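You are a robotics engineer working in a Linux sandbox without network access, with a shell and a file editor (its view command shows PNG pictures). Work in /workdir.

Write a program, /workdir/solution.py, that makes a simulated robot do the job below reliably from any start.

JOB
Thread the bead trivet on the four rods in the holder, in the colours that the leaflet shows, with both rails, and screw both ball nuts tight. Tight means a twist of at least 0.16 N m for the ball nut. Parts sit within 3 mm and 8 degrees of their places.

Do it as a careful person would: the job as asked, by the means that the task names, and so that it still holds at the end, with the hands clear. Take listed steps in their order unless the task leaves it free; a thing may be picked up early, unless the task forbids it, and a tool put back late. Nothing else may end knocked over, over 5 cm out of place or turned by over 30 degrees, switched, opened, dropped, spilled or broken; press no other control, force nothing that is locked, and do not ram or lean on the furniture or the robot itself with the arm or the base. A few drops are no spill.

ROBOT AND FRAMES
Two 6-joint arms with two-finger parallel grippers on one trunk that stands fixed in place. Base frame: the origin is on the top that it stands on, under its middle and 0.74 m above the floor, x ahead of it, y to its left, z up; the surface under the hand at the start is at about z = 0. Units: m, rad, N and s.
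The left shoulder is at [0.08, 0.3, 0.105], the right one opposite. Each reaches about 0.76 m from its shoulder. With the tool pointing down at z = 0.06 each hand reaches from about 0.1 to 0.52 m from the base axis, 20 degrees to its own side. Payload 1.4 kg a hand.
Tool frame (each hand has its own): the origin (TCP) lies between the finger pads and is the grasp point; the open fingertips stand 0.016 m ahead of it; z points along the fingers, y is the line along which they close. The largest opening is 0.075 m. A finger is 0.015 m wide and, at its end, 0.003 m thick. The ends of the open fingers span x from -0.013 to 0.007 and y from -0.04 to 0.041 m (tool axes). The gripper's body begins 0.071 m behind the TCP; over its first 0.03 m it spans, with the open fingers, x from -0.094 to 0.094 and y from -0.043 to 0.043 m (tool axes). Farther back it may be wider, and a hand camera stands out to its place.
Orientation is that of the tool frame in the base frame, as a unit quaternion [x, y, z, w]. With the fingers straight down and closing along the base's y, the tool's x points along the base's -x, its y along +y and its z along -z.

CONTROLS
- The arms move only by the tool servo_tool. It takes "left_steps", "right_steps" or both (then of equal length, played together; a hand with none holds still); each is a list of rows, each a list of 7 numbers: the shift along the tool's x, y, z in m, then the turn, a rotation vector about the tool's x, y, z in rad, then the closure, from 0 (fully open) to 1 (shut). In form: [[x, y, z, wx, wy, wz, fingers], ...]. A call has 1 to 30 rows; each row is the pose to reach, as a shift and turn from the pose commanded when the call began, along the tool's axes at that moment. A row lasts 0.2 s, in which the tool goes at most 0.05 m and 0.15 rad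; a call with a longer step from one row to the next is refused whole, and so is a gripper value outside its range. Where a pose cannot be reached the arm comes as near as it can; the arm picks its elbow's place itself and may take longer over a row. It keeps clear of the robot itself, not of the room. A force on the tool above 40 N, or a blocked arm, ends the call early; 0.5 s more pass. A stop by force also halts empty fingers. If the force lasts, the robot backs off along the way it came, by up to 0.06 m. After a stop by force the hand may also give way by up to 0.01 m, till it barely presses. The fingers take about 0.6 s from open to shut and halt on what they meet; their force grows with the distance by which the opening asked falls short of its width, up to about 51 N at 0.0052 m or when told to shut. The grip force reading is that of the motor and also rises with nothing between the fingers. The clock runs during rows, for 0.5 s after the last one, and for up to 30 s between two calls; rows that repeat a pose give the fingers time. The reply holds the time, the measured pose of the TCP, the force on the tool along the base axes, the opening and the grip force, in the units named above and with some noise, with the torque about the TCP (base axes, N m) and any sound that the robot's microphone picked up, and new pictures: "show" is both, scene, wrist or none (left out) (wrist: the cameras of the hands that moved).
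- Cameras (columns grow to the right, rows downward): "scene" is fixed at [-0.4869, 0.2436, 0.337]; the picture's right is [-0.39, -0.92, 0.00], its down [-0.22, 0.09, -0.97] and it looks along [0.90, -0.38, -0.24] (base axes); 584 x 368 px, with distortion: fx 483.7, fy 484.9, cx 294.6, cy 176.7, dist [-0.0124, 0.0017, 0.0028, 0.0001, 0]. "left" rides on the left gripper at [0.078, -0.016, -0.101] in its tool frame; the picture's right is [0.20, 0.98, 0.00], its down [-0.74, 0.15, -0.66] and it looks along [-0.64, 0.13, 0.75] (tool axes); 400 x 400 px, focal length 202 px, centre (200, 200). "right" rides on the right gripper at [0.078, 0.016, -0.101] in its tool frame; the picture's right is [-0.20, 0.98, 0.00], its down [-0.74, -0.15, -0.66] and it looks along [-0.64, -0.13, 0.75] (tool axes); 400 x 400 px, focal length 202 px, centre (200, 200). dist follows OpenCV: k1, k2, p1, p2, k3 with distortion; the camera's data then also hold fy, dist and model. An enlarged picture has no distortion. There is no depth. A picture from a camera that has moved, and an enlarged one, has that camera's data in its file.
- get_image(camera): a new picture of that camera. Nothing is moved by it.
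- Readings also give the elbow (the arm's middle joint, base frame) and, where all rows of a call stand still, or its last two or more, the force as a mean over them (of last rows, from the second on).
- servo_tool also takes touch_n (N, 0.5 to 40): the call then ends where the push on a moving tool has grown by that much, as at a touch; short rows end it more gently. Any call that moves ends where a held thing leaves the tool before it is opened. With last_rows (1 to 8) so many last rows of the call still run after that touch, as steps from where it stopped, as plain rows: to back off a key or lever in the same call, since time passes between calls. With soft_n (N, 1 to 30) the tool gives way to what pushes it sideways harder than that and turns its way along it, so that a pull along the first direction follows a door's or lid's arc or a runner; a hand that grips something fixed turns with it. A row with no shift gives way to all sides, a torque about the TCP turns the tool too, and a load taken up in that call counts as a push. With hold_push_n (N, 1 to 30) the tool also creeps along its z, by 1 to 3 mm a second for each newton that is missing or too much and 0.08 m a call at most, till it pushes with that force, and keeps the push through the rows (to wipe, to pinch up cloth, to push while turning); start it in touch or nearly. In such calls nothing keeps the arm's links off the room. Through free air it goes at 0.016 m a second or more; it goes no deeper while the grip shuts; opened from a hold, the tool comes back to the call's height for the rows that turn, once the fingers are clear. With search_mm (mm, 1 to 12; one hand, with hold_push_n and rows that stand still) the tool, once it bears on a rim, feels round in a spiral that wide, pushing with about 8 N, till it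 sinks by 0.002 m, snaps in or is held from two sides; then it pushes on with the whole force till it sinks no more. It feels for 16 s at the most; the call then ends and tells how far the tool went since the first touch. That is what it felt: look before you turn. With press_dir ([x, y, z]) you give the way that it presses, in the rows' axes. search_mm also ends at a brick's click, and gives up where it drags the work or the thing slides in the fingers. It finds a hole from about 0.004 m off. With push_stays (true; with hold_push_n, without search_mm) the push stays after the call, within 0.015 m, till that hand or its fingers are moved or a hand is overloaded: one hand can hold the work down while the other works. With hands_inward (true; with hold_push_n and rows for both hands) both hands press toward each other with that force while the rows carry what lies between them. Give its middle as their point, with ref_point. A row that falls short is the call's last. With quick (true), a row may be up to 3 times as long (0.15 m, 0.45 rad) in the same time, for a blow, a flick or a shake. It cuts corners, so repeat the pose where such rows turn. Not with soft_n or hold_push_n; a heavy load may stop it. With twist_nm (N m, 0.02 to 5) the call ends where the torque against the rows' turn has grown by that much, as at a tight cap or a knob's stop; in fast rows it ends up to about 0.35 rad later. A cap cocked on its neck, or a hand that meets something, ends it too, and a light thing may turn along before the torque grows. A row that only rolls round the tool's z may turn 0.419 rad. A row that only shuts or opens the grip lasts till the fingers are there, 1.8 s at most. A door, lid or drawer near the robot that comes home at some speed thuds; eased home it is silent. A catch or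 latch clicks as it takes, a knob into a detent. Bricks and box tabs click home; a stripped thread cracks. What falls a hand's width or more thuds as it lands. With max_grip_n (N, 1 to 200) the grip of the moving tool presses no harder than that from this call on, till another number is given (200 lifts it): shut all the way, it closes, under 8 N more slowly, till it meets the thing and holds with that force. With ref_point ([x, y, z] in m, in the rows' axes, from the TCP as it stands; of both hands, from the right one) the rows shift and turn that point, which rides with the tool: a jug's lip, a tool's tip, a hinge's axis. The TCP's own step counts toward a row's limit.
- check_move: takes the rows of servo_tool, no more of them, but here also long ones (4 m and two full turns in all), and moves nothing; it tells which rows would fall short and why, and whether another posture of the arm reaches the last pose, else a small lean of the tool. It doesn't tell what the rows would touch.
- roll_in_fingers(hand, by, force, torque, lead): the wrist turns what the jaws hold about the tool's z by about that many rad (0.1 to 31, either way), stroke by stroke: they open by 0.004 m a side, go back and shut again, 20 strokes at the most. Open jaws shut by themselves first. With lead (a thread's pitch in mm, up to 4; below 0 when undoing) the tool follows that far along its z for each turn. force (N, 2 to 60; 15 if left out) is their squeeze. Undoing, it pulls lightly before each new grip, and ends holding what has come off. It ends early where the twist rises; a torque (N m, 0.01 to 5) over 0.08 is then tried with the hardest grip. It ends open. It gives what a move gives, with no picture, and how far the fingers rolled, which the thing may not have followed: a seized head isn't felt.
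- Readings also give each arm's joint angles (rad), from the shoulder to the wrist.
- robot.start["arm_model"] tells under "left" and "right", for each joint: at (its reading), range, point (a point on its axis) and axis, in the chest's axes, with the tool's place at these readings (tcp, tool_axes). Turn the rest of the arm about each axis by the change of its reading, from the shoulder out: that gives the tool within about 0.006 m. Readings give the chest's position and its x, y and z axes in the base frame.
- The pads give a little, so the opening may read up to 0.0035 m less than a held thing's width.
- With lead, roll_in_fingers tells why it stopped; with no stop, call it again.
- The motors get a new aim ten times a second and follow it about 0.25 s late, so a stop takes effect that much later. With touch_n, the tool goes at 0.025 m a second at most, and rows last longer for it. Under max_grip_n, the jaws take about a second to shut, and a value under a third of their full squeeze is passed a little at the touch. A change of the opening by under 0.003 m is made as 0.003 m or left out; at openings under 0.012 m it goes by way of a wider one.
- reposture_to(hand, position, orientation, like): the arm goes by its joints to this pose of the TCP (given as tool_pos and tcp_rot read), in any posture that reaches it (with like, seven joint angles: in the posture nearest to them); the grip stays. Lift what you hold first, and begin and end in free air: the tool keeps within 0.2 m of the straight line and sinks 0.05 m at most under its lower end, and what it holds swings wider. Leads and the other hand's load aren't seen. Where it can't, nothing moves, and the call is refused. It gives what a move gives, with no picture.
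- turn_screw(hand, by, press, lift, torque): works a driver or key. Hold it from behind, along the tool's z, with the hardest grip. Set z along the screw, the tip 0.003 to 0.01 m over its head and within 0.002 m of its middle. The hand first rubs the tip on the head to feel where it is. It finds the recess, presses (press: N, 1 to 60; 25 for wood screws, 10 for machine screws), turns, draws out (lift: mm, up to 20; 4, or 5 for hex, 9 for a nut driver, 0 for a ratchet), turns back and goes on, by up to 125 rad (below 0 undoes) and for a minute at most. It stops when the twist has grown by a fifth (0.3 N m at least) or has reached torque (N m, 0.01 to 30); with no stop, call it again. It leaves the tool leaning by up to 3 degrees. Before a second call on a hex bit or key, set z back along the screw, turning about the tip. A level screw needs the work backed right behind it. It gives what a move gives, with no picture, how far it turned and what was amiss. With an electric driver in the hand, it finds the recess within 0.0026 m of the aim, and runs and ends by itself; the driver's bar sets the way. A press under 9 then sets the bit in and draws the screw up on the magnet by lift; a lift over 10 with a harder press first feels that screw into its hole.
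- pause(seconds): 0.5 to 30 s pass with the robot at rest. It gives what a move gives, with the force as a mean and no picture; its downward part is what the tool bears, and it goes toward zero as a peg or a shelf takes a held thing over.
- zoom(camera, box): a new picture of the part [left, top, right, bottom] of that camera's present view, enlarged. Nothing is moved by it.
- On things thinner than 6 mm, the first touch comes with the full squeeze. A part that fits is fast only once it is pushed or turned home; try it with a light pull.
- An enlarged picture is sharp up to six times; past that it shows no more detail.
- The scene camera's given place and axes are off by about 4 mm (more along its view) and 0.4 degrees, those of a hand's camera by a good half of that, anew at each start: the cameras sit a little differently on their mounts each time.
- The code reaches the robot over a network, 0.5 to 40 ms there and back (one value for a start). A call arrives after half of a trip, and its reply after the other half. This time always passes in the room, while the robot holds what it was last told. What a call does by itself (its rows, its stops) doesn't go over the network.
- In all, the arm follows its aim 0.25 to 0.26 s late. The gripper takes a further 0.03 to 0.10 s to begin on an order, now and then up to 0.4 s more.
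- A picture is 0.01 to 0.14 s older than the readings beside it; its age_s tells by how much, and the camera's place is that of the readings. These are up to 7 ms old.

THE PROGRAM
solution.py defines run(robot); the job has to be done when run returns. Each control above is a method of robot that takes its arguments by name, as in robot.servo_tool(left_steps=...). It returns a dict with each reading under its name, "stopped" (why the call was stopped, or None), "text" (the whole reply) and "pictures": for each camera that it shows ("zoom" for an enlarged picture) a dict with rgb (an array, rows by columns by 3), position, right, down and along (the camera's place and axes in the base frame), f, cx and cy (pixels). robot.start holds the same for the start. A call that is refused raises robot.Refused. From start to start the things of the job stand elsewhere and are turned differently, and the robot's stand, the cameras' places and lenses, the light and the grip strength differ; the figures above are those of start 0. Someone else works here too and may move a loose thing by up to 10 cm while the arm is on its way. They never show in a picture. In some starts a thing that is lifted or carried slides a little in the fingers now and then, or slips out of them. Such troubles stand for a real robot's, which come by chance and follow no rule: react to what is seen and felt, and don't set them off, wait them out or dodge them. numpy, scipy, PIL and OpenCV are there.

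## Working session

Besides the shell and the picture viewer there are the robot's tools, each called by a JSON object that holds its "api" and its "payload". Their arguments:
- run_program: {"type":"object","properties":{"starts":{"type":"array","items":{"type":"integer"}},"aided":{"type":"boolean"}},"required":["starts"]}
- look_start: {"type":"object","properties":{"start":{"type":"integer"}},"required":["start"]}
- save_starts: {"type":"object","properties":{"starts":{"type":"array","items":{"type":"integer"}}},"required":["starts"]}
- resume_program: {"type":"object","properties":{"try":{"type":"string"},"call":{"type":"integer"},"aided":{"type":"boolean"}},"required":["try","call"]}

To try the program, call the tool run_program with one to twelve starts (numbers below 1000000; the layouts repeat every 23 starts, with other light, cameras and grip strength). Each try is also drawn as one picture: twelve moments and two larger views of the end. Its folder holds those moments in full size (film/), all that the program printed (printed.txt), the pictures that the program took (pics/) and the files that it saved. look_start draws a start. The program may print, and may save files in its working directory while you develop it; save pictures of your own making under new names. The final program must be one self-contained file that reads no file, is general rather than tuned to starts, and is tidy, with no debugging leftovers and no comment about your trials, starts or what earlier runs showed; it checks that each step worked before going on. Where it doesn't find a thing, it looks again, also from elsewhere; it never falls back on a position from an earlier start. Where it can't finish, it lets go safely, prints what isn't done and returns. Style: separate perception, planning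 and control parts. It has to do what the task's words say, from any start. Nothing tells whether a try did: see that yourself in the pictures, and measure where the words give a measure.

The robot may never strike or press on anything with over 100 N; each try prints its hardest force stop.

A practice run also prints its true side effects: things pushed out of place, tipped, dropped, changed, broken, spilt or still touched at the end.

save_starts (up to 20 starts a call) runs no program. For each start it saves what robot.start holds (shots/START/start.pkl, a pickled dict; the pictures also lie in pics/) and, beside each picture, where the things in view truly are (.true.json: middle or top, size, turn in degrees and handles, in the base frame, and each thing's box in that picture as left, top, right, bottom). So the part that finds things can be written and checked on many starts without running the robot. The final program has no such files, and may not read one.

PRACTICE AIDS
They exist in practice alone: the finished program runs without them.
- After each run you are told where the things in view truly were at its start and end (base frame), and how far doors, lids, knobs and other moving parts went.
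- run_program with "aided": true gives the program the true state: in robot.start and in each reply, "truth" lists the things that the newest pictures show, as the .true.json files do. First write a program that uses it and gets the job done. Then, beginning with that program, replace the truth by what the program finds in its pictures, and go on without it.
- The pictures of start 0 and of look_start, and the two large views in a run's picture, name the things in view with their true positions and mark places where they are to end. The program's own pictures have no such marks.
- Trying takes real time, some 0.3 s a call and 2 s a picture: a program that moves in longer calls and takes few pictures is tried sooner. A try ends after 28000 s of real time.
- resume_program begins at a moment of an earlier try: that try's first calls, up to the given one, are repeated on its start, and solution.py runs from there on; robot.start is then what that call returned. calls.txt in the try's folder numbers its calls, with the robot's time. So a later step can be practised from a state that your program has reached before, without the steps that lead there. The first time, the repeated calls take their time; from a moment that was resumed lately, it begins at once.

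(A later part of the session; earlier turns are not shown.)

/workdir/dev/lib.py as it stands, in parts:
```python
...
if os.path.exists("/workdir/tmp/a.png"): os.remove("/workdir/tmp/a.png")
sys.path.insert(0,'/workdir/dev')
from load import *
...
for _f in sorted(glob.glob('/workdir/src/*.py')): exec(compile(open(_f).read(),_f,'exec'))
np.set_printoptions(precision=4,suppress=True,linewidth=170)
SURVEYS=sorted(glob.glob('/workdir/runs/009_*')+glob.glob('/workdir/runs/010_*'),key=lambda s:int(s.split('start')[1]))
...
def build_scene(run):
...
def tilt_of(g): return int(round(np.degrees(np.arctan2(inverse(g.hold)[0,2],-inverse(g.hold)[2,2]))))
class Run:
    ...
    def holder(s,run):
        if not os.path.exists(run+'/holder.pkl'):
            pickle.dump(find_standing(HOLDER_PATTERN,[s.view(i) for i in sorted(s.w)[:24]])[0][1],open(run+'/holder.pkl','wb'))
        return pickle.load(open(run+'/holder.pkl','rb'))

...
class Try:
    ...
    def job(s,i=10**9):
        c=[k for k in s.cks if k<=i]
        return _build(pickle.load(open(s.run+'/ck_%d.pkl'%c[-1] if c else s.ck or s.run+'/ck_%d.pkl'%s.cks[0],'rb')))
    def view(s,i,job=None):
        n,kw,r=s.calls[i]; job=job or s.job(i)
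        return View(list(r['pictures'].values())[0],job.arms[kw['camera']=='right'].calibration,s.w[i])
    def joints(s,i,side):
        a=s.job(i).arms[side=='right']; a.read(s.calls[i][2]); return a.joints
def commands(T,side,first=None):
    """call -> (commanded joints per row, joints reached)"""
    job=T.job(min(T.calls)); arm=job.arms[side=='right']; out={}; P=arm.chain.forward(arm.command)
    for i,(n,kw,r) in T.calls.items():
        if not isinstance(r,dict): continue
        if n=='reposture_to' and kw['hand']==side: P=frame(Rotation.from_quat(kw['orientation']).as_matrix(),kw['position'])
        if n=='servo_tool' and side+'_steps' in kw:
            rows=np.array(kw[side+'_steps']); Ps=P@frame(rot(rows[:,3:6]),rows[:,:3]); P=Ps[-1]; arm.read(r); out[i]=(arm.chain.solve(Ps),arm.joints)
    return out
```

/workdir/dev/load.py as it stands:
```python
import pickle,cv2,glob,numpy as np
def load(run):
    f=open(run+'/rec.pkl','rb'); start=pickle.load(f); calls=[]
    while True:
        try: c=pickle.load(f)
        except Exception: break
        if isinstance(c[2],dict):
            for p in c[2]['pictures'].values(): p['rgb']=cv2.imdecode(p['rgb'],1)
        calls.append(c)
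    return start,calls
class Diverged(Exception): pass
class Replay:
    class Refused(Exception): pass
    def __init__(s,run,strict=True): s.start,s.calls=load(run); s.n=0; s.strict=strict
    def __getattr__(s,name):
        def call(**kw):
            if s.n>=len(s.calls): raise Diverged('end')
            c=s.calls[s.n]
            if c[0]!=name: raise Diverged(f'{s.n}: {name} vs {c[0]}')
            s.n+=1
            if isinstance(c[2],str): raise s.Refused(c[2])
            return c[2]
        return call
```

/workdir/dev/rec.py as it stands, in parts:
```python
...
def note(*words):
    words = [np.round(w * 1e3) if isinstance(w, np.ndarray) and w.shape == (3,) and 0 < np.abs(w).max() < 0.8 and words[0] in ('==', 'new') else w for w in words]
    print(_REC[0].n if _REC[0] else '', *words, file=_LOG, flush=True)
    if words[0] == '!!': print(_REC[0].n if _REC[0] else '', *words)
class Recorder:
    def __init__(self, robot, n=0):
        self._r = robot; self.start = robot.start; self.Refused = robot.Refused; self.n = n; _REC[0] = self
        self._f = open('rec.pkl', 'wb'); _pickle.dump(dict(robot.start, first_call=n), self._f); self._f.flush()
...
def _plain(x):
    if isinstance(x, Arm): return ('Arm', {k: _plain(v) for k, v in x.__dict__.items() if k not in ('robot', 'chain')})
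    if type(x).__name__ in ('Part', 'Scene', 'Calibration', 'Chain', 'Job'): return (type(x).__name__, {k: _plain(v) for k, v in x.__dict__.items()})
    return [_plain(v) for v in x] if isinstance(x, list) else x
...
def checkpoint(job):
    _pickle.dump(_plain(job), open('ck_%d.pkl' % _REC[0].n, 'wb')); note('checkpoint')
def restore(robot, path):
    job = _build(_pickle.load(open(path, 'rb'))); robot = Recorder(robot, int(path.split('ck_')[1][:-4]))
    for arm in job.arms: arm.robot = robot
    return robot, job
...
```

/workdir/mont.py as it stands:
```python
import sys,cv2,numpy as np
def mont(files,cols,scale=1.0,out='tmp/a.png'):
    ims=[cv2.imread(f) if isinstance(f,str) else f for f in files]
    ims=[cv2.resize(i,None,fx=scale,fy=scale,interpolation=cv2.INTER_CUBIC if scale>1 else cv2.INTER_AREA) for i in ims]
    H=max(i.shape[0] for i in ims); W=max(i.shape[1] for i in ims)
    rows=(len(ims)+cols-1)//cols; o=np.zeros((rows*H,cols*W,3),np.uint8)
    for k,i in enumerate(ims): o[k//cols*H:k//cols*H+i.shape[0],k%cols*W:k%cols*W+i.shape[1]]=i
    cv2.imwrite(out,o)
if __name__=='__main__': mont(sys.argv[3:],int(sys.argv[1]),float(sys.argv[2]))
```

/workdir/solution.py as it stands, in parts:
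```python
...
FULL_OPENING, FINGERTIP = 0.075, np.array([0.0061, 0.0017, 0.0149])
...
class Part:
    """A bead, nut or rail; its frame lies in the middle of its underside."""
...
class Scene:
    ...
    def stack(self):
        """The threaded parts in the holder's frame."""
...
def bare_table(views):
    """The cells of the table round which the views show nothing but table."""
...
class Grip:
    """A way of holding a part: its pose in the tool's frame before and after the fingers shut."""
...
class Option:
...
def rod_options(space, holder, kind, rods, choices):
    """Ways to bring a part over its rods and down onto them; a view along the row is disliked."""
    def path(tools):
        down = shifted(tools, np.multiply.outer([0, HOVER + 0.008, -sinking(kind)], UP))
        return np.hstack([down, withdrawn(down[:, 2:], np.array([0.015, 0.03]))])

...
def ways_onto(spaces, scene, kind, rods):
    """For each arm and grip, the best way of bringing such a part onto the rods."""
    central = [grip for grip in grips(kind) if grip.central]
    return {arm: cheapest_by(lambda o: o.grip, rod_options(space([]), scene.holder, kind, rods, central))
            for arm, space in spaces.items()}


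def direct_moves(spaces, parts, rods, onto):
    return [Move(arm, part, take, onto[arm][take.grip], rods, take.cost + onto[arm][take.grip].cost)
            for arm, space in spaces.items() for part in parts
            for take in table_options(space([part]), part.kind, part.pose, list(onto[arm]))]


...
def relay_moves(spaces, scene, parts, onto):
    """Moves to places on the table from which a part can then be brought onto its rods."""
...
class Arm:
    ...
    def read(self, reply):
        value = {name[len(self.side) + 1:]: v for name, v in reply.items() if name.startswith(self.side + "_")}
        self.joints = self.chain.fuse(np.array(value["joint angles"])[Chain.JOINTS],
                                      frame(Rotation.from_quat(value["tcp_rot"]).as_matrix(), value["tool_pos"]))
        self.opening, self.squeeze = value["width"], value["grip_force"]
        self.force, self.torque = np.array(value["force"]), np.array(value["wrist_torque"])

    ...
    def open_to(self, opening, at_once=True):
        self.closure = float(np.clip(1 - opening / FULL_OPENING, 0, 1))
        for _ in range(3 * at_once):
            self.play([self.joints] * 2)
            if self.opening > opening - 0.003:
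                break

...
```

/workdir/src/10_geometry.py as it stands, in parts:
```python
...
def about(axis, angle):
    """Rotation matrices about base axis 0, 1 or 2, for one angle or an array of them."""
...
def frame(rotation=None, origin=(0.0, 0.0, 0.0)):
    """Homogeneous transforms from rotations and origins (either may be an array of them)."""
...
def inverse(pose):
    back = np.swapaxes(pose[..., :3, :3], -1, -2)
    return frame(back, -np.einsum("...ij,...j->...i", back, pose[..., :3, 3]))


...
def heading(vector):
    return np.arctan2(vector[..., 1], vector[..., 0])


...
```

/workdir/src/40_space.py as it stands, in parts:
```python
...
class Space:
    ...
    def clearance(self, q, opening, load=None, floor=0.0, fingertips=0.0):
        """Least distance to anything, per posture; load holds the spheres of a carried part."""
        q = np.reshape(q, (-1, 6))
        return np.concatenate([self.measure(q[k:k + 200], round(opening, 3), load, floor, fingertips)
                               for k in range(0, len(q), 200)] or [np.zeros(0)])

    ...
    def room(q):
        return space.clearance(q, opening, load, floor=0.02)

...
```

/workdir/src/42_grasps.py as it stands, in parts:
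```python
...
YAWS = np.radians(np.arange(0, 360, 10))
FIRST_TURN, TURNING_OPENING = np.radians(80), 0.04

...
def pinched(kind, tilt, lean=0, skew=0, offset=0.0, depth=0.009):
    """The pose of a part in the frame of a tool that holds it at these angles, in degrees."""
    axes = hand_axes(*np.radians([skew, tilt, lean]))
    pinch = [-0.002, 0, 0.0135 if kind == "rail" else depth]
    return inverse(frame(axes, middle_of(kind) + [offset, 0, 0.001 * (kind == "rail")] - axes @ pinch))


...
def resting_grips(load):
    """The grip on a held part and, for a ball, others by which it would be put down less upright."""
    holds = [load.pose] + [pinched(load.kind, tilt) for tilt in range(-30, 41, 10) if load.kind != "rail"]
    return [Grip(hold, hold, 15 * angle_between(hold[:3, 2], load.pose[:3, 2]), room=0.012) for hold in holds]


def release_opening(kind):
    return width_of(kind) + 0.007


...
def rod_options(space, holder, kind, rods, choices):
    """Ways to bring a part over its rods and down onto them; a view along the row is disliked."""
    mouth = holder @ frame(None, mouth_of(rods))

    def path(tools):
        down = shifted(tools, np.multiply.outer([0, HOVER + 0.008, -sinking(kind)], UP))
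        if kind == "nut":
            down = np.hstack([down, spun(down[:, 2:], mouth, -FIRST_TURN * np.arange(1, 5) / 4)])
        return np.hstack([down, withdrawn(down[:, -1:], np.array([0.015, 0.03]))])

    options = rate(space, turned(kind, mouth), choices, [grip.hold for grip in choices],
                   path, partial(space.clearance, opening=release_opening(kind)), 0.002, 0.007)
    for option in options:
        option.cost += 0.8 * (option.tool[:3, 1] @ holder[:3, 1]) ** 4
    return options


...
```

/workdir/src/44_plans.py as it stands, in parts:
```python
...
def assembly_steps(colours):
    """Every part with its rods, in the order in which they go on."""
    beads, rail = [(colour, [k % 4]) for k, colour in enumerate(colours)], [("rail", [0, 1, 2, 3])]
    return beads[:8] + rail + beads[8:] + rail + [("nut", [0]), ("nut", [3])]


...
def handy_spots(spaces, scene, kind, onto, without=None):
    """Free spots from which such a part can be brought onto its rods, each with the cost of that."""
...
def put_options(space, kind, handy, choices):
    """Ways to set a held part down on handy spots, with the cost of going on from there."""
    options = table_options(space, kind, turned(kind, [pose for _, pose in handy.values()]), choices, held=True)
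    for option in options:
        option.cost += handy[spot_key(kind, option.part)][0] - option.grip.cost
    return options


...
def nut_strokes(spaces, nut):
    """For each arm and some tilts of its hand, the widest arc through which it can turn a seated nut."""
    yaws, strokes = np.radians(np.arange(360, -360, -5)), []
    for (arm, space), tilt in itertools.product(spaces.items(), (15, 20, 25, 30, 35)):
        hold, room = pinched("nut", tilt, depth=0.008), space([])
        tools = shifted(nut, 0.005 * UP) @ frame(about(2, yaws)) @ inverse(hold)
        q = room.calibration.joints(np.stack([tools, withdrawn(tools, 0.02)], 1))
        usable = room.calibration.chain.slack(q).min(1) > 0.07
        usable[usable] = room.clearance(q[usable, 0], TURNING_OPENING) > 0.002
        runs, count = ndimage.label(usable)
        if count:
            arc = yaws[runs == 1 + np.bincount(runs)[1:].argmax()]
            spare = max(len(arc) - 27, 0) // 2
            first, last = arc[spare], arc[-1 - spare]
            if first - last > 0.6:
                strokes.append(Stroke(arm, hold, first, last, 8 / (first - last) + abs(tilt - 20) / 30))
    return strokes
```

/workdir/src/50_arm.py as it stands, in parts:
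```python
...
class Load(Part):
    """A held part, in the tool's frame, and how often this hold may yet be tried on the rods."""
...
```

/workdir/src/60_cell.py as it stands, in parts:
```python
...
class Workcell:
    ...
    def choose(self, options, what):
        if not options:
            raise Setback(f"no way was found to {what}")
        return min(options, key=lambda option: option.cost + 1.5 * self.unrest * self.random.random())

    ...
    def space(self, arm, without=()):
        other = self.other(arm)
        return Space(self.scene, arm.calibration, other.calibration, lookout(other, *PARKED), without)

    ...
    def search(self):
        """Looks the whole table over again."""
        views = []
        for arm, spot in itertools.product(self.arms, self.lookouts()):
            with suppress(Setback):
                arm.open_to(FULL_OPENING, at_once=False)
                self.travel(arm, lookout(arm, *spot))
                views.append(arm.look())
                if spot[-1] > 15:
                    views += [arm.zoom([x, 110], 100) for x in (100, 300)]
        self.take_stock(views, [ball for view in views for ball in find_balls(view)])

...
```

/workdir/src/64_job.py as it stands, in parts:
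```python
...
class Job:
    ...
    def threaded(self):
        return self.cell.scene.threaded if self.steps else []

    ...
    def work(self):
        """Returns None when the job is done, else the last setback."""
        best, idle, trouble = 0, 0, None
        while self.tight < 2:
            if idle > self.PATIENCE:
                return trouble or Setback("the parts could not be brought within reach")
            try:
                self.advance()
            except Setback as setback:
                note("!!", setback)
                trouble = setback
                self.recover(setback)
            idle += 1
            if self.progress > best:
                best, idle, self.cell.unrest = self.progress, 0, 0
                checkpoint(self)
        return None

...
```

```bash
cd /workdir && python3 - <<'EOF'
p='src/60_cell.py'; s=open(p).read()
s=s.replace('''                arm.open_to(FULL_OPENING, at_once=False)
''','')
open(p,'w').write(s)
p='src/64_job.py'; s=open(p).read()
s=s.replace('''            except Setback as setback:
                note("!!", setback)
''','''            except (Setback, ValueError) as setback:
                note("!!", setback)
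''')
open(p,'w').write(s)
p='dev/rec.py'; s=open(p).read()
s=s.replace("""    if words[0] == '!!': print(_REC[0].n if _REC[0] else '', *words)
""","""    if words[0] == '!!':
        print(_REC[0].n if _REC[0] else '', *words)
        if not isinstance(words[1], Setback): _tb.print_exc(file=_LOG)
""")
s=s.replace("('Part', 'Scene', 'Calibration', 'Chain', 'Job')","('Part', 'Load', 'Scene', 'Calibration', 'Chain', 'Job', 'Workcell')")
s=s.replace("    for arm in job.arms: arm.robot = robot","    for arm in job.cell.arms: arm.robot = robot")
s=s[:s.index("ROWS = ")]
open(p,'w').write(s)
p='dev/lib.py'; s=open(p).read()
s=s.replace("np.set_printoptions(precision=4","def note(*w): pass\ndef checkpoint(j): pass\nnp.set_printoptions(precision=4",1)
s=s.replace("job.arms[kw['camera']=='right']","getattr(job,'cell',job).arms[kw['camera']=='right']").replace("a=s.job(i).arms[side=='right']","j=s.job(i); a=getattr(j,'cell',j).arms[side=='right']").replace("arm=job.arms[side=='right']; out={}","arm=getattr(job,'cell',job).arms[side=='right']; out={}")
s+='''
ROWS='pink purple purple pink cream pink pink cream teal cream cream teal purple teal teal purple'.split()
def fake_cell(run):
    C,V,scene=build_scene(run); cell=object.__new__(Workcell); cell.arms=[]
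    for side in ('left','right'):
        a=object.__new__(Arm); a.side=side; a.calibration=C[side]; a.chain=C[side].chain; a.load=None; cell.arms.append(a)
    scene.bare=bare_table(V['left']+V['right']); cell.scene=scene; cell.sighted={}; cell.unrest=0; cell.random=np.random.default_rng(0)
    return cell
'''
open(p,'w').write(s)
EOF
cat > build.sh <<'EOF'
#!/bin/bash
# build.sh [experiment.py] : concatenates the sources into solution.py; without an experiment the dev hooks are stripped
cd /workdir
if [ -n "$1" ]; then cat src/*.py dev/rec.py "$@" > solution.py; else cat src/*.py | grep -vE '^\s*(note|checkpoint)\(' > solution.py; fi
python3 -m py_compile solution.py
EOF
cat > exp/full.py <<'EOF'


_run = run
def run(robot):
    _run(Recorder(robot))
EOF
cat > tmp/plan_all.py <<'EOF'
import sys; sys.path.insert(0,'/workdir/dev')
from lib import *
for run in SURVEYS[int(sys.argv[1])::2]:
    cell=fake_cell(run); sc=cell.scene; out=[]; t0=time.time(); tmax=0
    for kind,rods in assembly_steps(ROWS):
        for rep in range(3):
            t=time.time()
            parts=[p for p in sc.loose if p.kind==kind]
            onto=ways_onto(cell.spaces,sc,kind,rods)
            moves=direct_moves(cell.spaces,parts,onto) or relay_moves(cell.spaces,sc,parts,onto)
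            tmax=max(tmax,time.time()-t)
            if not moves: out.append(kind+':NONE'); break
            m=cell.choose(moves,''); sc.loose.remove(m.part)
            if m.direct:
                o=rod_options(cell.space(m.arm),sc.holder,kind,rods,[Grip(m.take.grip.hold,m.take.grip.hold)])
                out.append('%s%s%d/%.0f'%(kind[:2],m.arm.side[0].upper(),tilt_of(m.take.grip),m.cost)); break
            t=time.time()
            ch=resting_grips(Load(kind,m.take.grip.hold))
            handy=handy_spots(cell.spaces,sc,kind,ways_onto(cell.spaces,sc,kind,rods))
            o=put_options(cell.space(m.arm),kind,handy,ch); tmax=max(tmax,time.time()-t)
            if not o: out.append('NOPUT'); break
            put=cell.choose(o,''); sc.loose.append(Part(kind,put.part)); out.append('(%s%s %.0f)'%(kind[:2],m.arm.side[0].upper(),m.cost))
        sc.threaded.append((kind,rods))
        if kind=='nut':
            st=nut_strokes(cell.spaces,sc.holder@sc.stack()[-1].pose)
            if st: s=cell.choose(st,''); out.append('[%s %d %.0f]'%(s.arm.side,tilt_of(s),np.degrees(s.first-s.last)))
            else: out.append('[NOSTROKE]')
    print(run.split('_')[-1],'%.0fs max %.1f'%(time.time()-t0,tmax),' '.join(out),flush=True)
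EOF
export OMP_NUM_THREADS=1; (python3 tmp/plan_all.py 0 > tmp/p0.txt 2>&1 & python3 tmp/plan_all.py 1 > tmp/p1.txt 2>&1; wait); cat tmp/p0.txt tmp/p1.txt
```

```text
start0 10s max 2.4 piR20/1 puR20/1 puR15/1 piR20/1 crR20/1 piR20/1 piL25/2 crR20/1 (raL 2) raL30/2 teR20/0 crR20/1 crR15/1 teR20/1 puR20/1 teR20/1 teR15/1 puL30/2 (raR 8) raL40/6 nuR15/3 [right 20 130] nuR10/5 [right 20 135]
start4 5s max 0.6 piR25/1 puR20/1 puR20/1 piR20/1 crR25/1 piR20/2 piL30/2 crR20/1 raL35/2 teR20/0 crR20/1 crR20/2 teR20/1 puR20/1 teR20/1 teR25/2 puR20/1 (raR 8) raL40/5 nuR15/4 [right 20 115] nuR20/4 [right 20 120]
start8 6s max 0.9 piR20/1 puR20/1 puL30/1 piR20/1 crR20/1 piR25/2 piR30/3 crR20/1 raL30/2 teR25/1 crR20/1 crR20/2 teR20/1 puR20/1 teR25/1 teR35/3 puR25/1 (raR 6) raL40/5 nuR20/4 [right 20 110] nuR20/4 [right 20 115]
start11 15s max 2.9 piL20/1 puL20/1 puL20/1 piL20/1 crL20/1 piL15/2 piL25/1 crL20/0 (raL 3) raR35/2 teL20/1 crL20/1 crL20/2 teL20/0 puL20/1 teL20/1 teL20/1 puL25/1 (raL 7) raR40/5 nuL15/4 [left 20 125] (nuR 12) nuL20/5 [left 20 115]
start15 5s max 0.6 piL20/1 puL20/1 puL25/1 piL25/1 crL20/1 piL15/2 piL20/1 crL20/1 raR40/5 teL20/1 crL20/2 crL20/2 teL20/0 puL20/1 teL20/1 teL20/1 puL25/1 (raL 7) raR40/6 nuL15/4 [left 20 120] nuL20/5 [left 20 110]
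start18 9s max 2.2 piR25/1 puL25/1 puR20/1 piR20/1 crR20/1 piL25/1 piR20/1 crL20/1 raR20/1 teR20/0 crL25/1 crL20/2 teR20/0 puR30/1 teR20/1 teR20/1 puL20/1 (raL 6) raR15/4 nuR15/3 [right 20 135] nuR15/4 [right 20 120]
start2 4s max 0.3 piR25/1 puL25/1 puR25/1 piL25/1 crR20/1 piR20/1 piR20/1 crL25/1 raL25/2 teR20/0 crL25/1 crL20/1 teR20/0 puR30/1 teR20/1 teR20/1 puL20/1 raL40/7 nuR20/4 [right 20 110] nuL40/7 [left 25 110]
start7 8s max 1.7 piR20/1 puR20/1 puR20/2 piR20/1 crR20/1 piR25/2 piR20/2 crR20/1 raL35/2 teR20/1 crR20/1 crR20/1 teR20/1 puR20/1 teR20/1 teR20/1 puR20/1 (raR 6) raL40/5 nuR20/4 [right 20 115] nuR15/3 [right 20 120]
start9 6s max 0.7 piR20/1 puR20/1 puL25/1 piR20/1 crR20/1 piR25/1 piR20/2 crR20/1 raL30/4 teR20/1 crR25/1 crR20/2 teR20/1 puR20/1 teR20/1 teR20/2 puR20/1 (raR 8) raL40/5 nuR20/4 [right 20 115] nuL40/5 [right 20 125]
start12 6s max 1.3 piR25/1 puR25/1 puL25/1 piR20/1 crR20/1 piR25/2 piR25/3 crR20/1 raL30/4 teR20/1 crR20/1 crR25/2 teR20/1 puR20/1 teR25/1 teR25/2 puR25/1 (raL 6) raL40/5 nuR20/4 [right 20 110] nuL40/5 [right 20 115]
start16 6s max 0.7 piR25/1 puR25/1 puL25/2 piR25/1 crR25/1 piR25/2 piR25/3 crR25/1 raL30/2 teR25/1 crR25/1 crL25/1 teR25/1 puR25/1 teR25/1 teR25/3 puR25/1 (raR 6) raL40/5 nut:NONE [right 20 75] nuR20/4 [right 20 85]
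start19 16s max 7.3 piR20/0 puR20/1 puR20/1 piR20/1 crR20/1 piL25/1 piR20/2 crL25/1 raR20/2 teR20/0 crL25/1 crL25/2 teR20/0 puR30/1 teR20/1 teR20/1 puL25/1 raR40/7 nuR15/3 [right 20 135] (nuL 5) nuR15/4 [right 20 115]
```

```bash
cd /workdir && cat > tmp/nut16.py <<'EOF'
import sys; sys.path.insert(0,'/workdir/dev')
from lib import *
import lib
for run in SURVEYS:
    cell=fake_cell(run); sc=cell.scene
    sc.loose=[p for p in sc.loose if p.kind=='nut']; sc.threaded=assembly_steps(ROWS)[:18]
    print(run.split('_')[-1],'holder',(sc.holder[:2,3]*1e3).round(),'%.0f'%np.degrees(heading(sc.holder[:3,0])),end=' ')
    for rod in (0,3):
        for ft in (80,60,40):
            lib.FIRST_TURN=np.radians(ft)
            onto=ways_onto(cell.spaces,sc,'nut',[rod])
            print('| r%d ft%d'%(rod,ft),*[a.side[0]+str(len(onto[a])) for a in cell.arms],end=' ')
        sc.threaded.append(('nut',[rod]))
        st=nut_strokes(cell.spaces,sc.holder@sc.stack()[-1].pose)
        print([(s.arm.side[0],tilt_of(s),int(np.degrees(s.first-s.last))) for s in sorted(st,key=lambda s:s.cost)[:2]],end='')
    print()
EOF
python3 tmp/nut16.py
```

```text
start0 holder [357. -99.] 134 | r0 ft80 l0 r2 | r0 ft60 l0 r3 | r0 ft40 l1 r3 [('r', 20, 129), ('r', 15, 124)]| r3 ft80 l2 r3 | r3 ft60 l3 r3 | r3 ft40 l4 r3 [('r', 20, 135), ('r', 15, 135)]
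start2 holder [350. -76.] 92 | r0 ft80 l0 r1 | r0 ft60 l0 r3 | r0 ft40 l2 r4 [('r', 20, 109), ('r', 25, 105)]| r3 ft80 l1 r1 | r3 ft60 l3 r1 | r3 ft40 l4 r5 [('l', 25, 110), ('r', 20, 90)]
start4 holder [ 369. -101.] 136 | r0 ft80 l0 r2 | r0 ft60 l0 r2 | r0 ft40 l1 r2 [('r', 20, 115), ('r', 15, 95)]| r3 ft80 l2 r2 | r3 ft60 l3 r2 | r3 ft40 l3 r2 [('r', 20, 119), ('r', 15, 109)]
start7 holder [379. -98.] 134 | r0 ft80 l0 r1 | r0 ft60 l0 r2 | r0 ft40 l1 r2 [('r', 20, 115), ('r', 15, 90)]| r3 ft80 l2 r2 | r3 ft60 l3 r2 | r3 ft40 l3 r2 [('r', 20, 119), ('r', 15, 104)]
start8 holder [373. -96.] 135 | r0 ft80 l0 r1 | r0 ft60 l0 r2 | r0 ft40 l1 r2 [('r', 20, 110), ('r', 15, 80)]| r3 ft80 l2 r2 | r3 ft60 l3 r2 | r3 ft40 l4 r2 [('r', 20, 114), ('r', 15, 95)]
start9 holder [ 364. -100.] 134 | r0 ft80 l0 r1 | r0 ft60 l0 r2 | r0 ft40 l1 r2 [('r', 20, 115), ('r', 15, 90)]| r3 ft80 l2 r2 | r3 ft60 l3 r2 | r3 ft40 l4 r2 [('r', 20, 124), ('r', 15, 99)]
start11 holder [390. 124.] 45 | r0 ft80 l2 r2 | r0 ft60 l2 r3 | r0 ft40 l3 r3 [('l', 20, 125), ('l', 15, 105)]| r3 ft80 l1 r0 | r3 ft60 l2 r0 | r3 ft40 l2 r0 [('l', 20, 115), ('l', 15, 85)]
start12 holder [361. -93.] 134 | r0 ft80 l0 r1 | r0 ft60 l0 r2 | r0 ft40 l1 r2 [('r', 20, 110), ('r', 15, 80)]| r3 ft80 l2 r2 | r3 ft60 l3 r2 | r3 ft40 l4 r2 [('r', 20, 114), ('r', 15, 95)]
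start15 holder [398. 129.] 46 | r0 ft80 l2 r2 | r0 ft60 l2 r2 | r0 ft40 l3 r3 [('l', 20, 120), ('l', 15, 99)]| r3 ft80 l1 r0 | r3 ft60 l2 r0 | r3 ft40 l2 r0 [('l', 20, 110), ('l', 15, 74)]
start16 holder [378. -85.] 136 | r0 ft80 l0 r0 | r0 ft60 l1 r1 | r0 ft40 l2 r1 [('r', 20, 75), ('l', 35, 65)]| r3 ft80 l2 r1 | r3 ft60 l3 r1 | r3 ft40 l4 r1 [('r', 20, 85), ('l', 35, 90)]
start18 holder [335. -77.] 91 | r0 ft80 l0 r3 | r0 ft60 l0 r4 | r0 ft40 l3 r6 [('r', 20, 135), ('r', 15, 129)]| r3 ft80 l2 r2 | r3 ft60 l3 r2 | r3 ft40 l5 r6 [('r', 20, 120), ('l', 25, 115)]
start19 holder [346. -82.] 90 | r0 ft80 l0 r2 | r0 ft60 l0 r4 | r0 ft40 l2 r6 [('r', 20, 135), ('r', 15, 124)]| r3 ft80 l0 r2 | r3 ft60 l2 r2 | r3 ft40 l3 r6 [('r', 20, 115), ('l', 25, 95)]
```

```bash
cd /workdir && cat > tmp/nut16b.py <<'EOF'
import sys; sys.path.insert(0,'/workdir/dev')
from lib import *
run=[r for r in SURVEYS if r.endswith('start16')][0]
cell=fake_cell(run); sc=cell.scene
sc.loose=[p for p in sc.loose if p.kind=='nut']; sc.threaded=assembly_steps(ROWS)[:19]
nut=sc.holder@sc.stack()[-1].pose
for arm in cell.arms:
    print(arm.side,arm.chain.foot,'cal',np.degrees(arm.calibration.values[:6]).round(1),'\n',np.degrees(arm.chain.limits).round().tolist())
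    sp=cell.space(arm)
    yaws=np.radians(np.arange(-180,180,10))
    print('    ',' '.join('%4d'%y for y in np.degrees(yaws).round()))
    for tilt in (0,10,15,20,25,30,35,40,50,60):
        T=frame(about(2,yaws),nut[:3,3]+[0,0,.005])@inverse(pinched('nut',tilt,depth=.008))
        q=arm.calibration.joints(T); room=np.minimum(q-arm.chain.limits[:,0],arm.chain.limits[:,1]-q)
        row=[]
        for k in range(len(yaws)):
            if np.isnan(q[k]).any(): row.append('   .')
            elif room[k].min()<.07: row.append('j%d%+d'%(room[k].argmin(),np.clip(room[k].min()*10,-9,9)))
            else: row.append('%4.0f'%(sp.clearance(q[k],.04)[0]*1e3))
        print('%4d'%tilt,' '.join(row))
EOF
python3 tmp/nut16b.py
```

```text
left [0.0599 0.3002 0.    ] cal [ 0.2  0.1  0.6 -1.2 -0.2  1.9] 
 [[-148.0, 173.0], [-88.0, 118.0], [2.0, 175.0], [-88.0, 88.0], [2.0, 178.0], [-118.0, 118.0]]
     -180 -170 -160 -150 -140 -130 -120 -110 -100  -90  -80  -70  -60  -50  -40  -30  -20  -10    0   10   20   30   40   50   60   70   80   90  100  110  120  130  140  150  160  170
   0    .    .    .    .    .    .    .    .    .    .    .    .    .    .    .    .    .    .    .    .    .    .    .    .    .    .    .    .    .    .    .    .    .    .    .    .
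  10    .    .    .    .    .    .    .    .    .    .    .    .    .    .    .    .    .    .    .    .    .    .    .    .    .    .    .    .    .    .    .    .    .    .    .    .
  15    .    .    .    .    .    .    .    .    .    .    .    .    .    .    .    .    .    .    .    .    .    .    .    .    .    .    .    .    .    .    .    .    .    .    .    .
  20    .    .    .    .    .    .    .    .    .    .    .    .    .    .    .    .    .    .    .    .    .    .    .    .    .    .    .    .    .    .    .    .    .    .    .    .
  25    .    .    .    .    .    .    .    .    .    .    .    .    .    .    .    .    .    .    .    .    .    .    .    .    .    .    .    .    .    .    .    .    .    .    .    .
  30    .    .    .    .    .    .    .    .    .    .    .    .    .    .    .    .    .    .    .    .    .    .    .    .    .    .    .    .    .    .    .    .    .    .    .    .
  35    .    .    .    .    .    .    .    .    .    .    6    7    7    7    7    7    7    .    .    .    .    .    .    .    .    .    .    .    .    .    .    .    .    .    .    .
  40    .    .    .    .    .    .    .    .    .    5    6    7    7    7    7    7    7    6    .    .    .    .    .    .    .    .    .    .    .    .    .    .    .    .    .    .
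  50    .    .    .    .    .    .    . j3+0    3    5    6    7    7    7    7    7    7    6    4    .    .    .    .    .    .    .    .    .    .    .    .    .    .    .    .    .
  60    .    .    .    .    .    .    .    2    1    2    4    5    7    7    7    7    6    4    3  -22    .    .    .    .    .    .    .    .    .    .    .    .    .    .    .    .
right [ 0.0599 -0.2998  0.    ] cal [ 1.6  0.8 -0.8 -4.5 -1.1 -1.1] 
 [[-148.0, 173.0], [-88.0, 118.0], [2.0, 175.0], [-88.0, 88.0], [2.0, 178.0], [-118.0, 118.0]]
     -180 -170 -160 -150 -140 -130 -120 -110 -100  -90  -80  -70  -60  -50  -40  -30  -20  -10    0   10   20   30   40   50   60   70   80   90  100  110  120  130  140  150  160  170
   0 j5-5 j5-6 j5-8 j5-9 j5-8 j5-6 j5-4 j5-2 j5-1 j3-1 j3-1 j3-1 j3-1 j3-2 j3-2 j3-2 j3-3 j3-3 j3-4    .    .    .    .    .    . j3-3 j3-3 j3-2 j3-2 j3-2 j3-1 j3-1 j3-1 j3-1 j5-1 j5-3
  10 j5-5 j5-7 j5-9 j5-9 j5-8 j5-7 j5-5 j5-3 j3-2 j3-2 j3-2 j3-2 j3-1 j3-1 j3-1 j3+0 j3+0 j3+0 j3+0 j3+0 j3+0 j3+0 j3+0 j3+0 j3+0 j3+0 j3-1 j3-1 j3-1 j3-1 j3-2 j3-2 j3-2 j3-2 j3-3 j5-3
  15 j5-5 j5-7 j5-9 j5-9 j5-9 j5-7 j5-5 j3-4 j3-3 j3-3 j3-2 j3-2 j3-1 j3-1 j3+0 j3+0 j3+0 j3+0    4    4    4    4    6    6 j3+0 j3+0 j3+0 j3+0 j3-1 j3-1 j3-2 j3-2 j3-3 j3-3 j3-4 j3-4
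  20 j3-7    .    .    .    . j5-7 j3-6 j3-6 j3-5 j3-4 j3-3 j3-2 j3-1 j3-1 j3+0 j3+0    4    3    3    2    2    3    5    5    5    4    3 j3+0 j3+0 j3-1 j3-2 j3-3 j3-4 j3-5 j3-5 j3-6
  25    .    .    .    .    .    .    .    . j3-7 j3-5 j3-4 j3-3 j3-2 j3+0 j3+0    7    5    4    2    2    2    2    3    4    3    3    3 j3+0 j3+0 j3-1 j3-2 j3-3 j3-5 j3-6    .    .
  30    .    .    .    .    .    .    .    .    .    . j3-5 j3-3 j3-2 j3+0 j3+0    7    7    5    4    2    2    1    2    3    2    2    2    2 j3+0 j3-1 j3-3 j3-4 j3-6    .    .    .
  35    .    .    .    .    .    .    .    .    .    . j3-6 j3-4 j3-2 j3+0    7    7    7    6    5    3    1    1    1    2    1    2    1    3 j3+0 j3-1 j3-3 j3-5    .    .    .    .
  40    .    .    .    .    .    .    .    .    .    .    . j3-4 j3-2 j3+0    7    7    7    6    5    4    2    1    1    1    2    1    2    4 j3+0 j3-1 j3-3 j3-6    .    .    .    .
  50    .    .    .    .    .    .    .    .    .    .    . j3-6 j3-3 j3+0    7    7    7    6    5    4    2    1    1    1    1    3    4    5 j3+0 j3-2 j3-5    .    .    .    .    .
  60    .    .    .    .    .    .    .    .    .    .    . j3-9 j3-5 j3-1    7    7    6    4    3    1    2    1    2    2    1    1    2    4 j3+0 j3-3 j3-6    .    .    .    .    .
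```

```bash
cd /workdir && python3 - <<'EOF'
p='src/42_grasps.py'; s=open(p).read()
s=s.replace("np.radians(80), 0.04","np.radians(60), 0.04")
s=s.replace("""                   path, partial(space.clearance, opening=release_opening(kind)), 0.002, 0.007)""","""                   path, partial(space.clearance, opening=release_opening(kind)), 0.002 * (kind != "nut"), 0.007)""")
open(p,'w').write(s)
p='src/44_plans.py'; s=open(p).read()
s=s.replace('pinched("nut", tilt, depth=0.008), space([])','pinched("nut", tilt), space([])')
s=s.replace("(15, 20, 25, 30, 35)):","(15, 20, 25, 30, 35, 40)):")
s=s.replace("TURNING_OPENING) > 0.002","TURNING_OPENING) > 0.001")
open(p,'w').write(s)
EOF
sed -i 's/for ft in (80,60,40)/for ft in (60,)/' tmp/nut16.py; python3 tmp/nut16.py; ./build.sh exp/full.py
```

```text
start0 holder [357. -99.] 134 | r0 ft60 l1 r7 [('r', 20, 135), ('r', 25, 129)]| r3 ft60 l4 r7 [('r', 20, 129), ('r', 25, 135)]
start2 holder [350. -76.] 92 | r0 ft60 l2 r6 [('r', 30, 130), ('r', 25, 120)]| r3 ft60 l5 r5 [('l', 35, 129), ('l', 30, 119)]
start4 holder [ 369. -101.] 136 | r0 ft60 l0 r6 [('r', 30, 135), ('r', 25, 124)]| r3 ft60 l3 r6 [('r', 25, 129), ('r', 30, 134)]
start7 holder [379. -98.] 134 | r0 ft60 l0 r6 [('r', 25, 124), ('r', 30, 129)]| r3 ft60 l3 r6 [('r', 25, 129), ('r', 30, 135)]
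start8 holder [373. -96.] 135 | r0 ft60 l1 r6 [('r', 30, 129), ('r', 35, 135)]| r3 ft60 l4 r6 [('r', 25, 124), ('r', 30, 129)]
start9 holder [ 364. -100.] 134 | r0 ft60 l1 r6 [('r', 25, 124), ('r', 30, 129)]| r3 ft60 l4 r6 [('r', 30, 135), ('r', 25, 124)]
start11 holder [390. 124.] 45 | r0 ft60 l6 r3 [('l', 25, 130), ('l', 30, 135)]| r3 ft60 l6 r0 [('l', 30, 135), ('l', 25, 125)]
start12 holder [361. -93.] 134 | r0 ft60 l1 r6 [('r', 30, 129), ('r', 25, 119)]| r3 ft60 l4 r6 [('r', 30, 135), ('r', 25, 124)]
start15 holder [398. 129.] 46 | r0 ft60 l6 r2 [('l', 25, 130), ('l', 20, 120)]| r3 ft60 l6 r0 [('l', 25, 125), ('l', 30, 130)]
start16 holder [378. -85.] 136 | r0 ft60 l1 r5 [('r', 30, 115), ('r', 35, 119)]| r3 ft60 l4 r5 [('r', 35, 124), ('r', 30, 115)]
start18 holder [335. -77.] 91 | r0 ft60 l3 r7 [('r', 20, 135), ('r', 25, 129)]| r3 ft60 l5 r6 [('r', 25, 130), ('r', 30, 135)]
start19 holder [346. -82.] 90 | r0 ft60 l2 r7 [('r', 20, 135), ('r', 25, 130)]| r3 ft60 l4 r6 [('r', 30, 135), ('r', 25, 125)]
```

```bash
cd /workdir && cat > dev/lint.py <<'EOF'
import ast,builtins,sys,symtable,re
src=open(sys.argv[1] if len(sys.argv)>1 else '/workdir/solution.py').read()
top=symtable.symtable(src,'s','exec'); defined={s.get_name() for s in top.get_symbols() if s.is_assigned() or s.is_imported() or s.is_namespace()}
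used=set()
def walk(t):
    for s in t.get_symbols():
        if s.is_referenced() and (s.is_global() or t is top):
            used.add(s.get_name())
            if s.get_name() not in defined and not hasattr(builtins,s.get_name()): print('undefined',s.get_name(),'in',t.get_name())
        if t is not top and t.get_type()=='function' and s.is_local() and not s.is_referenced() and not s.get_name().startswith(('_','.')) and not any(s.get_name() in [x.get_name() for x in c.get_symbols()] for c in t.get_children()): print('unused local',s.get_name(),'in',t.get_name())
    for c in t.get_children(): walk(c)
walk(top); print('unused globals',sorted(defined-used))
tree=ast.parse(src); attrs={n.attr for n in ast.walk(tree) if isinstance(n,ast.Attribute) and isinstance(n.ctx,ast.Load)}
print('unused members',[c.name+'.'+f.name for c in tree.body if isinstance(c,ast.ClassDef) for f in c.body if isinstance(f,ast.FunctionDef) and f.name not in attrs and not f.name.startswith('__')])
print('stored only',sorted({n.attr for n in ast.walk(tree) if isinstance(n,ast.Attribute) and isinstance(n.ctx,ast.Store)}-attrs))
print('long lines',[i+1 for i,l in enumerate(src.split('\n')) if len(l)>120], 'lines',src.count('\n'))
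EOF
python3 dev/lint.py
```

```text
unused local sign in finger
unused local opening in finger
unused local self in tops
unused local self in sample
unused local second in common_shift
unused local least in tracks
unused local x in round_it
unused local y in round_it
unused local pattern in find_standing
unused local distance in find_standing
unused local image in read_drawing
unused local reach in profiles
unused local now in profiles
unused local shoulder in link_spheres
unused local without in __init__
unused local self in clearance
unused local opening in clearance
unused local load in clearance
unused local floor in clearance
unused local fingertips in clearance
unused local kind in righting_grips
unused local kind in table_options
unused local held in table_options
unused local key in cheapest_by
unused local scene in ways_onto
unused local rods in ways_onto
unused local direct in ways_onto
unused local parts in direct_moves
unused local onto in direct_moves
unused local without in free_spots
unused local arm in relay_moves
unused local robot in __init__
unused local found in take_stock
unused local self in measure
unused globals ['_os', '_time', 'leaflet_edges', 'restore']
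unused members []
stored only ['torque']
long lines [732, 1244, 1874, 2004, 2184, 2312, 2361, 2378, 2384] lines 2402
```

{"api": "run_program", "payload": {"starts": [16,19,15,4]}}

```text
start 16: the program ran to its end; ended at 1033 s after 761 calls; force stops 1, the hardest at 40 N; side effects: none; picture: runs/023_start16/film.png
truly, at the start (base frame, m): trivet bead middle [0.509, -0.354, 0.015], turned -28.0 degrees; trivet bead middle [0.138, -0.107, 0.015], turned -51.0 degrees; trivet bead middle [0.248, -0.156, 0.015], turned -51.0 degrees; trivet bead middle [0.414, -0.303, 0.015], turned -28.0 degrees; trivet bead middle [0.18, -0.072, 0.015], turned -51.0 degrees; trivet bead middle [0.104, -0.065, 0.015], turned -51.0 degrees; trivet bead middle [0.206, -0.19, 0.015], turned -51.0 degrees; trivet bead middle [0.436, -0.376, 0.015], turned -28.0 degrees; trivet rail middle [0.258, 0.141, 0.007], turned 81.0 degrees; trivet bead middle [0.557, -0.379, 0.015], turned -28.0 degrees; trivet bead middle [0.172, -0.148, 0.015], turned -51.0 degrees; trivet bead middle [0.145, -0.031, 0.015], turned -51.0 degrees; trivet bead middle [0.462, -0.328, 0.015], turned -28.0 degrees; trivet bead middle [0.532, -0.427, 0.015], turned -28.0 degrees; trivet bead middle [0.389, -0.351, 0.015], turned -28.0 degrees; trivet bead middle [0.484, -0.401, 0.015], turned -28.0 degrees
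truly, at the end (base frame, m): trivet bead middle [0.361, -0.086, 0.056], turned 151.0 degrees; trivet bead middle [0.138, -0.107, 0.015], turned -51.0 degrees; trivet bead middle [0.381, -0.104, 0.035], turned -98.0 degrees; trivet bead middle [0.4, -0.123, 0.035], turned -46.0 degrees; trivet bead middle [0.342, -0.067, 0.056], turned -106.0 degrees; trivet bead middle [0.342, -0.067, 0.035], turned -129.0 degrees; trivet bead middle [0.381, -0.105, 0.056], turned -54.0 degrees; trivet bead middle [0.436, -0.376, 0.015], turned -28.0 degrees; trivet rail middle [0.272, 0.331, 0.007], turned -144.0 degrees; trivet bead middle [0.557, -0.379, 0.015], turned -28.0 degrees; trivet bead middle [0.172, -0.148, 0.015], turned -51.0 degrees; trivet bead middle [0.399, -0.123, 0.056], turned -152.0 degrees; trivet bead middle [0.462, -0.328, 0.015], turned -28.0 degrees; trivet bead middle [0.532, -0.427, 0.015], turned -28.0 degrees; trivet bead middle [0.389, -0.351, 0.015], turned -28.0 degrees; trivet bead middle [0.484, -0.401, 0.015], turned -28.0 degrees
271 !! the pink part has not gone onto its rod
293 !! the pink part is not where it was
318 !! the pink part lies another way up
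426 !! the left hand has missed its part
483 !! the left hand has missed its part
540 !! the left hand has missed its part
597 !! the left hand has missed its part
654 !! the left hand has missed its part
709 !! the rail part does not show between the fingers
716 !! the rail part does not show between the fingers
723 !! the rail part does not show between the fingers
731 !! the rail part does not show between the fingers
734 !! the rail part does not show between the fingers
737 !! the rail part does not show between the fingers
740 !! the rail part does not show between the fingers
743 !! the rail part does not show between the fingers
746 !! the rail part does not show between the fingers
750 !! the rail part does not show between the fingers
Not done: rail on rod 1, 2, 3, 4; teal on rod 1; cream on rod 2; cream on rod 3; teal on rod 4; purple on rod 1; teal on rod 2; teal on rod 3; purple on rod 4; rail on rod 1, 2, 3, 4; nut on rod 1; nut on rod 4; tightening 2 of the nuts (the rail part does not show between the fingers).

start 19: the program ran to its end; ended at 1374 s after 996 calls; force stops 0; side effects: none; picture: runs/023_start19/film.png
truly, at the start (base frame, m): trivet bead middle [0.308, -0.384, 0.015], turned -68.0 degrees; trivet bead middle [0.302, 0.24, 0.015], turned -87.0 degrees; trivet bead middle [0.363, 0.135, 0.015], turned -87.0 degrees; trivet bead middle [0.268, -0.283, 0.015], turned -68.0 degrees; trivet bead middle [0.356, 0.243, 0.015], turned -87.0 degrees; trivet bead middle [0.299, 0.294, 0.015], turned -87.0 degrees; trivet bead middle [0.309, 0.132, 0.015], turned -87.0 degrees; trivet bead middle [0.238, -0.353, 0.015], turned -68.0 degrees; trivet rail middle [0.154, -0.041, 0.007], turned 105.0 degrees;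 trivet bead middle [0.328, -0.434, 0.015], turned -68.0 degrees; trivet bead middle [0.305, 0.186, 0.015], turned -87.0 degrees; trivet bead middle [0.353, 0.297, 0.015], turned -87.0 degrees; trivet bead middle [0.288, -0.334, 0.015], turned -68.0 degrees; trivet bead middle [0.278, -0.454, 0.015], turned -68.0 degrees; trivet bead middle [0.218, -0.303, 0.015], turned -68.0 degrees; trivet bead middle [0.258, -0.404, 0.015], turned -68.0 degrees
truly, at the end (base frame, m): trivet bead middle [0.345, -0.093, 0.056], turned 75.0 degrees; trivet bead middle [0.345, -0.04, 0.113], turned -118.0 degrees; trivet bead middle [0.345, -0.092, 0.035], turned -76.0 degrees; trivet bead middle [0.345, -0.066, 0.056], turned -72.0 degrees; trivet bead middle [0.345, -0.093, 0.092], turned -137.0 degrees; trivet bead middle [0.345, -0.04, 0.035], turned -128.0 degrees; trivet bead middle [0.345, -0.12, 0.035], turned -100.0 degrees; trivet bead middle [0.345, -0.119, 0.056], turned 26.0 degrees; trivet rail middle [0.345, -0.08, 0.074], turned 89.0 degrees; trivet bead middle [0.345, -0.119, 0.092], turned 2.0 degrees; trivet bead middle [0.345, -0.066, 0.092], turned -118.0 degrees; trivet bead middle [0.346, -0.039, 0.056], turned -120.0 degrees; trivet bead middle [0.345, -0.04, 0.092], turned -9.0 degrees; trivet bead middle [0.345, -0.066, 0.035], turned 11.0 degrees; trivet bead middle [0.345, -0.066, 0.113], turned -28.0 degrees; trivet bead middle [0.346, -0.093, 0.113], turned 32.0 degrees
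731 !! the right arm cannot reach that pose
844 !! the nut part has rolled in the fingers
903 !! the right arm cannot reach that pose
903 !! the right arm cannot reach that pose
903 !! the right arm cannot reach that pose
The trivet is threaded and both nuts are tight.

start 15: the program ran to its end; ended at 1485 s after 1124 calls; force stops 0; side effects: none; picture: runs/023_start15/film.png
truly, at the start (base frame, m): trivet bead middle [0.201, 0.066, 0.015], turned -122.0 degrees; trivet bead middle [0.512, 0.439, 0.015], turned -163.0 degrees; trivet bead middle [0.424, 0.356, 0.015], turned -163.0 degrees; trivet bead middle [0.258, 0.158, 0.015], turned -122.0 degrees; trivet bead middle [0.527, 0.387, 0.015], turned -163.0 degrees; trivet bead middle [0.564, 0.455, 0.015], turned -163.0 degrees; trivet bead middle [0.408, 0.408, 0.015], turned -163.0 degrees; trivet bead middle [0.183, 0.14, 0.015], turned -122.0 degrees; trivet rail middle [0.64, 0.252, 0.007], turned 122.0 degrees; trivet bead middle [0.172, 0.02, 0.015], turned -122.0 degrees; trivet bead middle [0.46, 0.424, 0.015], turned -163.0 degrees; trivet bead middle [0.579, 0.403, 0.015], turned -163.0 degrees; trivet bead middle [0.229, 0.112, 0.015], turned -122.0 degrees; trivet bead middle [0.126, 0.049, 0.015], turned -122.0 degrees; trivet bead middle [0.212, 0.186, 0.015], turned -122.0 degrees; trivet bead middle [0.155, 0.094, 0.015], turned -122.0 degrees
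truly, at the end (base frame, m): trivet bead middle [0.409, 0.133, 0.056], turned -23.0 degrees; trivet bead middle [0.428, 0.151, 0.113], turned 171.0 degrees; trivet bead middle [0.372, 0.095, 0.113], turned -172.0 degrees; trivet bead middle [0.427, 0.151, 0.035], turned -93.0 degrees; trivet bead middle [0.39, 0.114, 0.092], turned -117.0 degrees; trivet bead middle [0.39, 0.114, 0.056], turned 161.0 degrees; trivet bead middle [0.371, 0.096, 0.035], turned 124.0 degrees; trivet bead middle [0.409, 0.133, 0.092], turned 19.0 degrees; trivet rail middle [0.4, 0.124, 0.131], turned 45.0 degrees; trivet bead middle [0.372, 0.095, 0.092], turned -59.0 degrees; trivet bead middle [0.371, 0.095, 0.056], turned 166.0 degrees; trivet bead middle [0.427, 0.152, 0.056], turned -177.0 degrees; trivet bead middle [0.427, 0.151, 0.092], turned -67.0 degrees; trivet bead middle [0.39, 0.114, 0.035], turned -19.0 degrees; trivet bead middle [0.409, 0.133, 0.113], turned -105.0 degrees; trivet bead middle [0.39, 0.114, 0.113], turned -33.0 degrees
299 !! the rail part has moved
314 !! the right arm cannot reach that pose
317 !! the right arm cannot reach that pose
320 !! the right arm cannot reach that pose
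346 !! the right arm cannot reach that pose
348 !! the right arm cannot reach that pose
350 !! the right arm cannot reach that pose
481 !! the cream part is not where it was
1030 !! the left arm cannot reach that pose
1031 !! the left arm cannot reach that pose
The trivet is threaded and both nuts are tight.

start 4: the program ran to its end; ended at 323 s after 249 calls; force stops 0; side effects: none; picture: runs/023_start4/film.png
truly, at the start (base frame, m): trivet bead middle [0.588, -0.322, 0.015], turned -32.0 degrees; trivet bead middle [0.118, 0.042, 0.015], turned -42.0 degrees; trivet bead middle [0.234, 0.01, 0.015], turned -42.0 degrees; trivet bead middle [0.496, -0.265, 0.015], turned -32.0 degrees; trivet bead middle [0.154, 0.082, 0.015], turned -42.0 degrees; trivet bead middle [0.078, 0.078, 0.015], turned -42.0 degrees; trivet bead middle [0.198, -0.03, 0.015], turned -42.0 degrees; trivet bead middle [0.514, -0.339, 0.015], turned -32.0 degrees; trivet rail middle [0.367, 0.007, 0.007], turned -49.0 degrees; trivet bead middle [0.634, -0.35, 0.015], turned -32.0 degrees; trivet bead middle [0.158, 0.006, 0.015], turned -42.0 degrees; trivet bead middle [0.114, 0.118, 0.015], turned -42.0 degrees; trivet bead middle [0.542, -0.293, 0.015], turned -32.0 degrees; trivet bead middle [0.606, -0.396, 0.015], turned -32.0 degrees; trivet bead middle [0.468, -0.311, 0.015], turned -32.0 degrees; trivet bead middle [0.56, -0.368, 0.015], turned -32.0 degrees
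truly, at the end (base frame, m): trivet bead middle [0.381, -0.105, 0.056], turned -96.0 degrees; trivet bead middle [0.118, 0.042, 0.015], turned -42.0 degrees; trivet bead middle [0.362, -0.085, 0.035], turned -128.0 degrees; trivet bead middle [0.343, -0.067, 0.035], turned -37.0 degrees; trivet bead middle [0.154, 0.082, 0.015], turned -42.0 degrees; trivet bead middle [0.078, 0.078, 0.015], turned -42.0 degrees; trivet bead middle [0.399, -0.123, 0.035], turned -136.0 degrees; trivet bead middle [0.514, -0.339, 0.015], turned -32.0 degrees; trivet rail middle [0.367, 0.007, 0.007], turned -49.0 degrees; trivet bead middle [0.634, -0.35, 0.015], turned -32.0 degrees; trivet bead middle [0.4, -0.124, 0.056], turned -127.0 degrees; trivet bead middle [0.114, 0.118, 0.015], turned -42.0 degrees; trivet bead middle [0.542, -0.293, 0.015], turned -32.0 degrees; trivet bead middle [0.606, -0.396, 0.015], turned -32.0 degrees; trivet bead middle [0.468, -0.311, 0.015], turned -32.0 degrees; trivet bead middle [0.56, -0.368, 0.015], turned -32.0 degrees
104 !! no clear way was found for the left arm
209 !! no clear way was found for the left arm
209 !! no clear way was found for the left arm
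209 !! no clear way was found for the left arm
209 !! no clear way was found for the left arm
209 !! no clear way was found for the left arm
209 !! no clear way was found for the left arm
209 !! no clear way was found for the left arm
209 !! no clear way was found for the left arm
249 !! no clear way was found for the left arm
249 !! no clear way was found for the left arm
249 !! no clear way was found for the left arm
249 !! no clear way was found for the left arm
249 !! no clear way was found for the left arm
249 !! no clear way was found for the left arm
249 !! no clear way was found for the left arm
249 !! no clear way was found for the left arm
249 !! no clear way was found for the left arm
249 !! no clear way was found for the left arm
249 !! no clear way was found for the left arm
249 !! no clear way was found for the left arm
249 !! no clear way was found for the left arm
249 !! no clear way was found for the left arm
249 !! no clear way was found for the left arm
Not done: pink on rod 3; cream on rod 4; rail on rod 1, 2, 3, 4; teal on rod 1; cream on rod 2; cream on rod 3; teal on rod 4; purple on rod 1; teal on rod 2; teal on rod 3; purple on rod 4; rail on rod 1, 2, 3, 4; nut on rod 1; nut on rod 4; tightening 2 of the nuts (no clear way was found for the left arm).
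```

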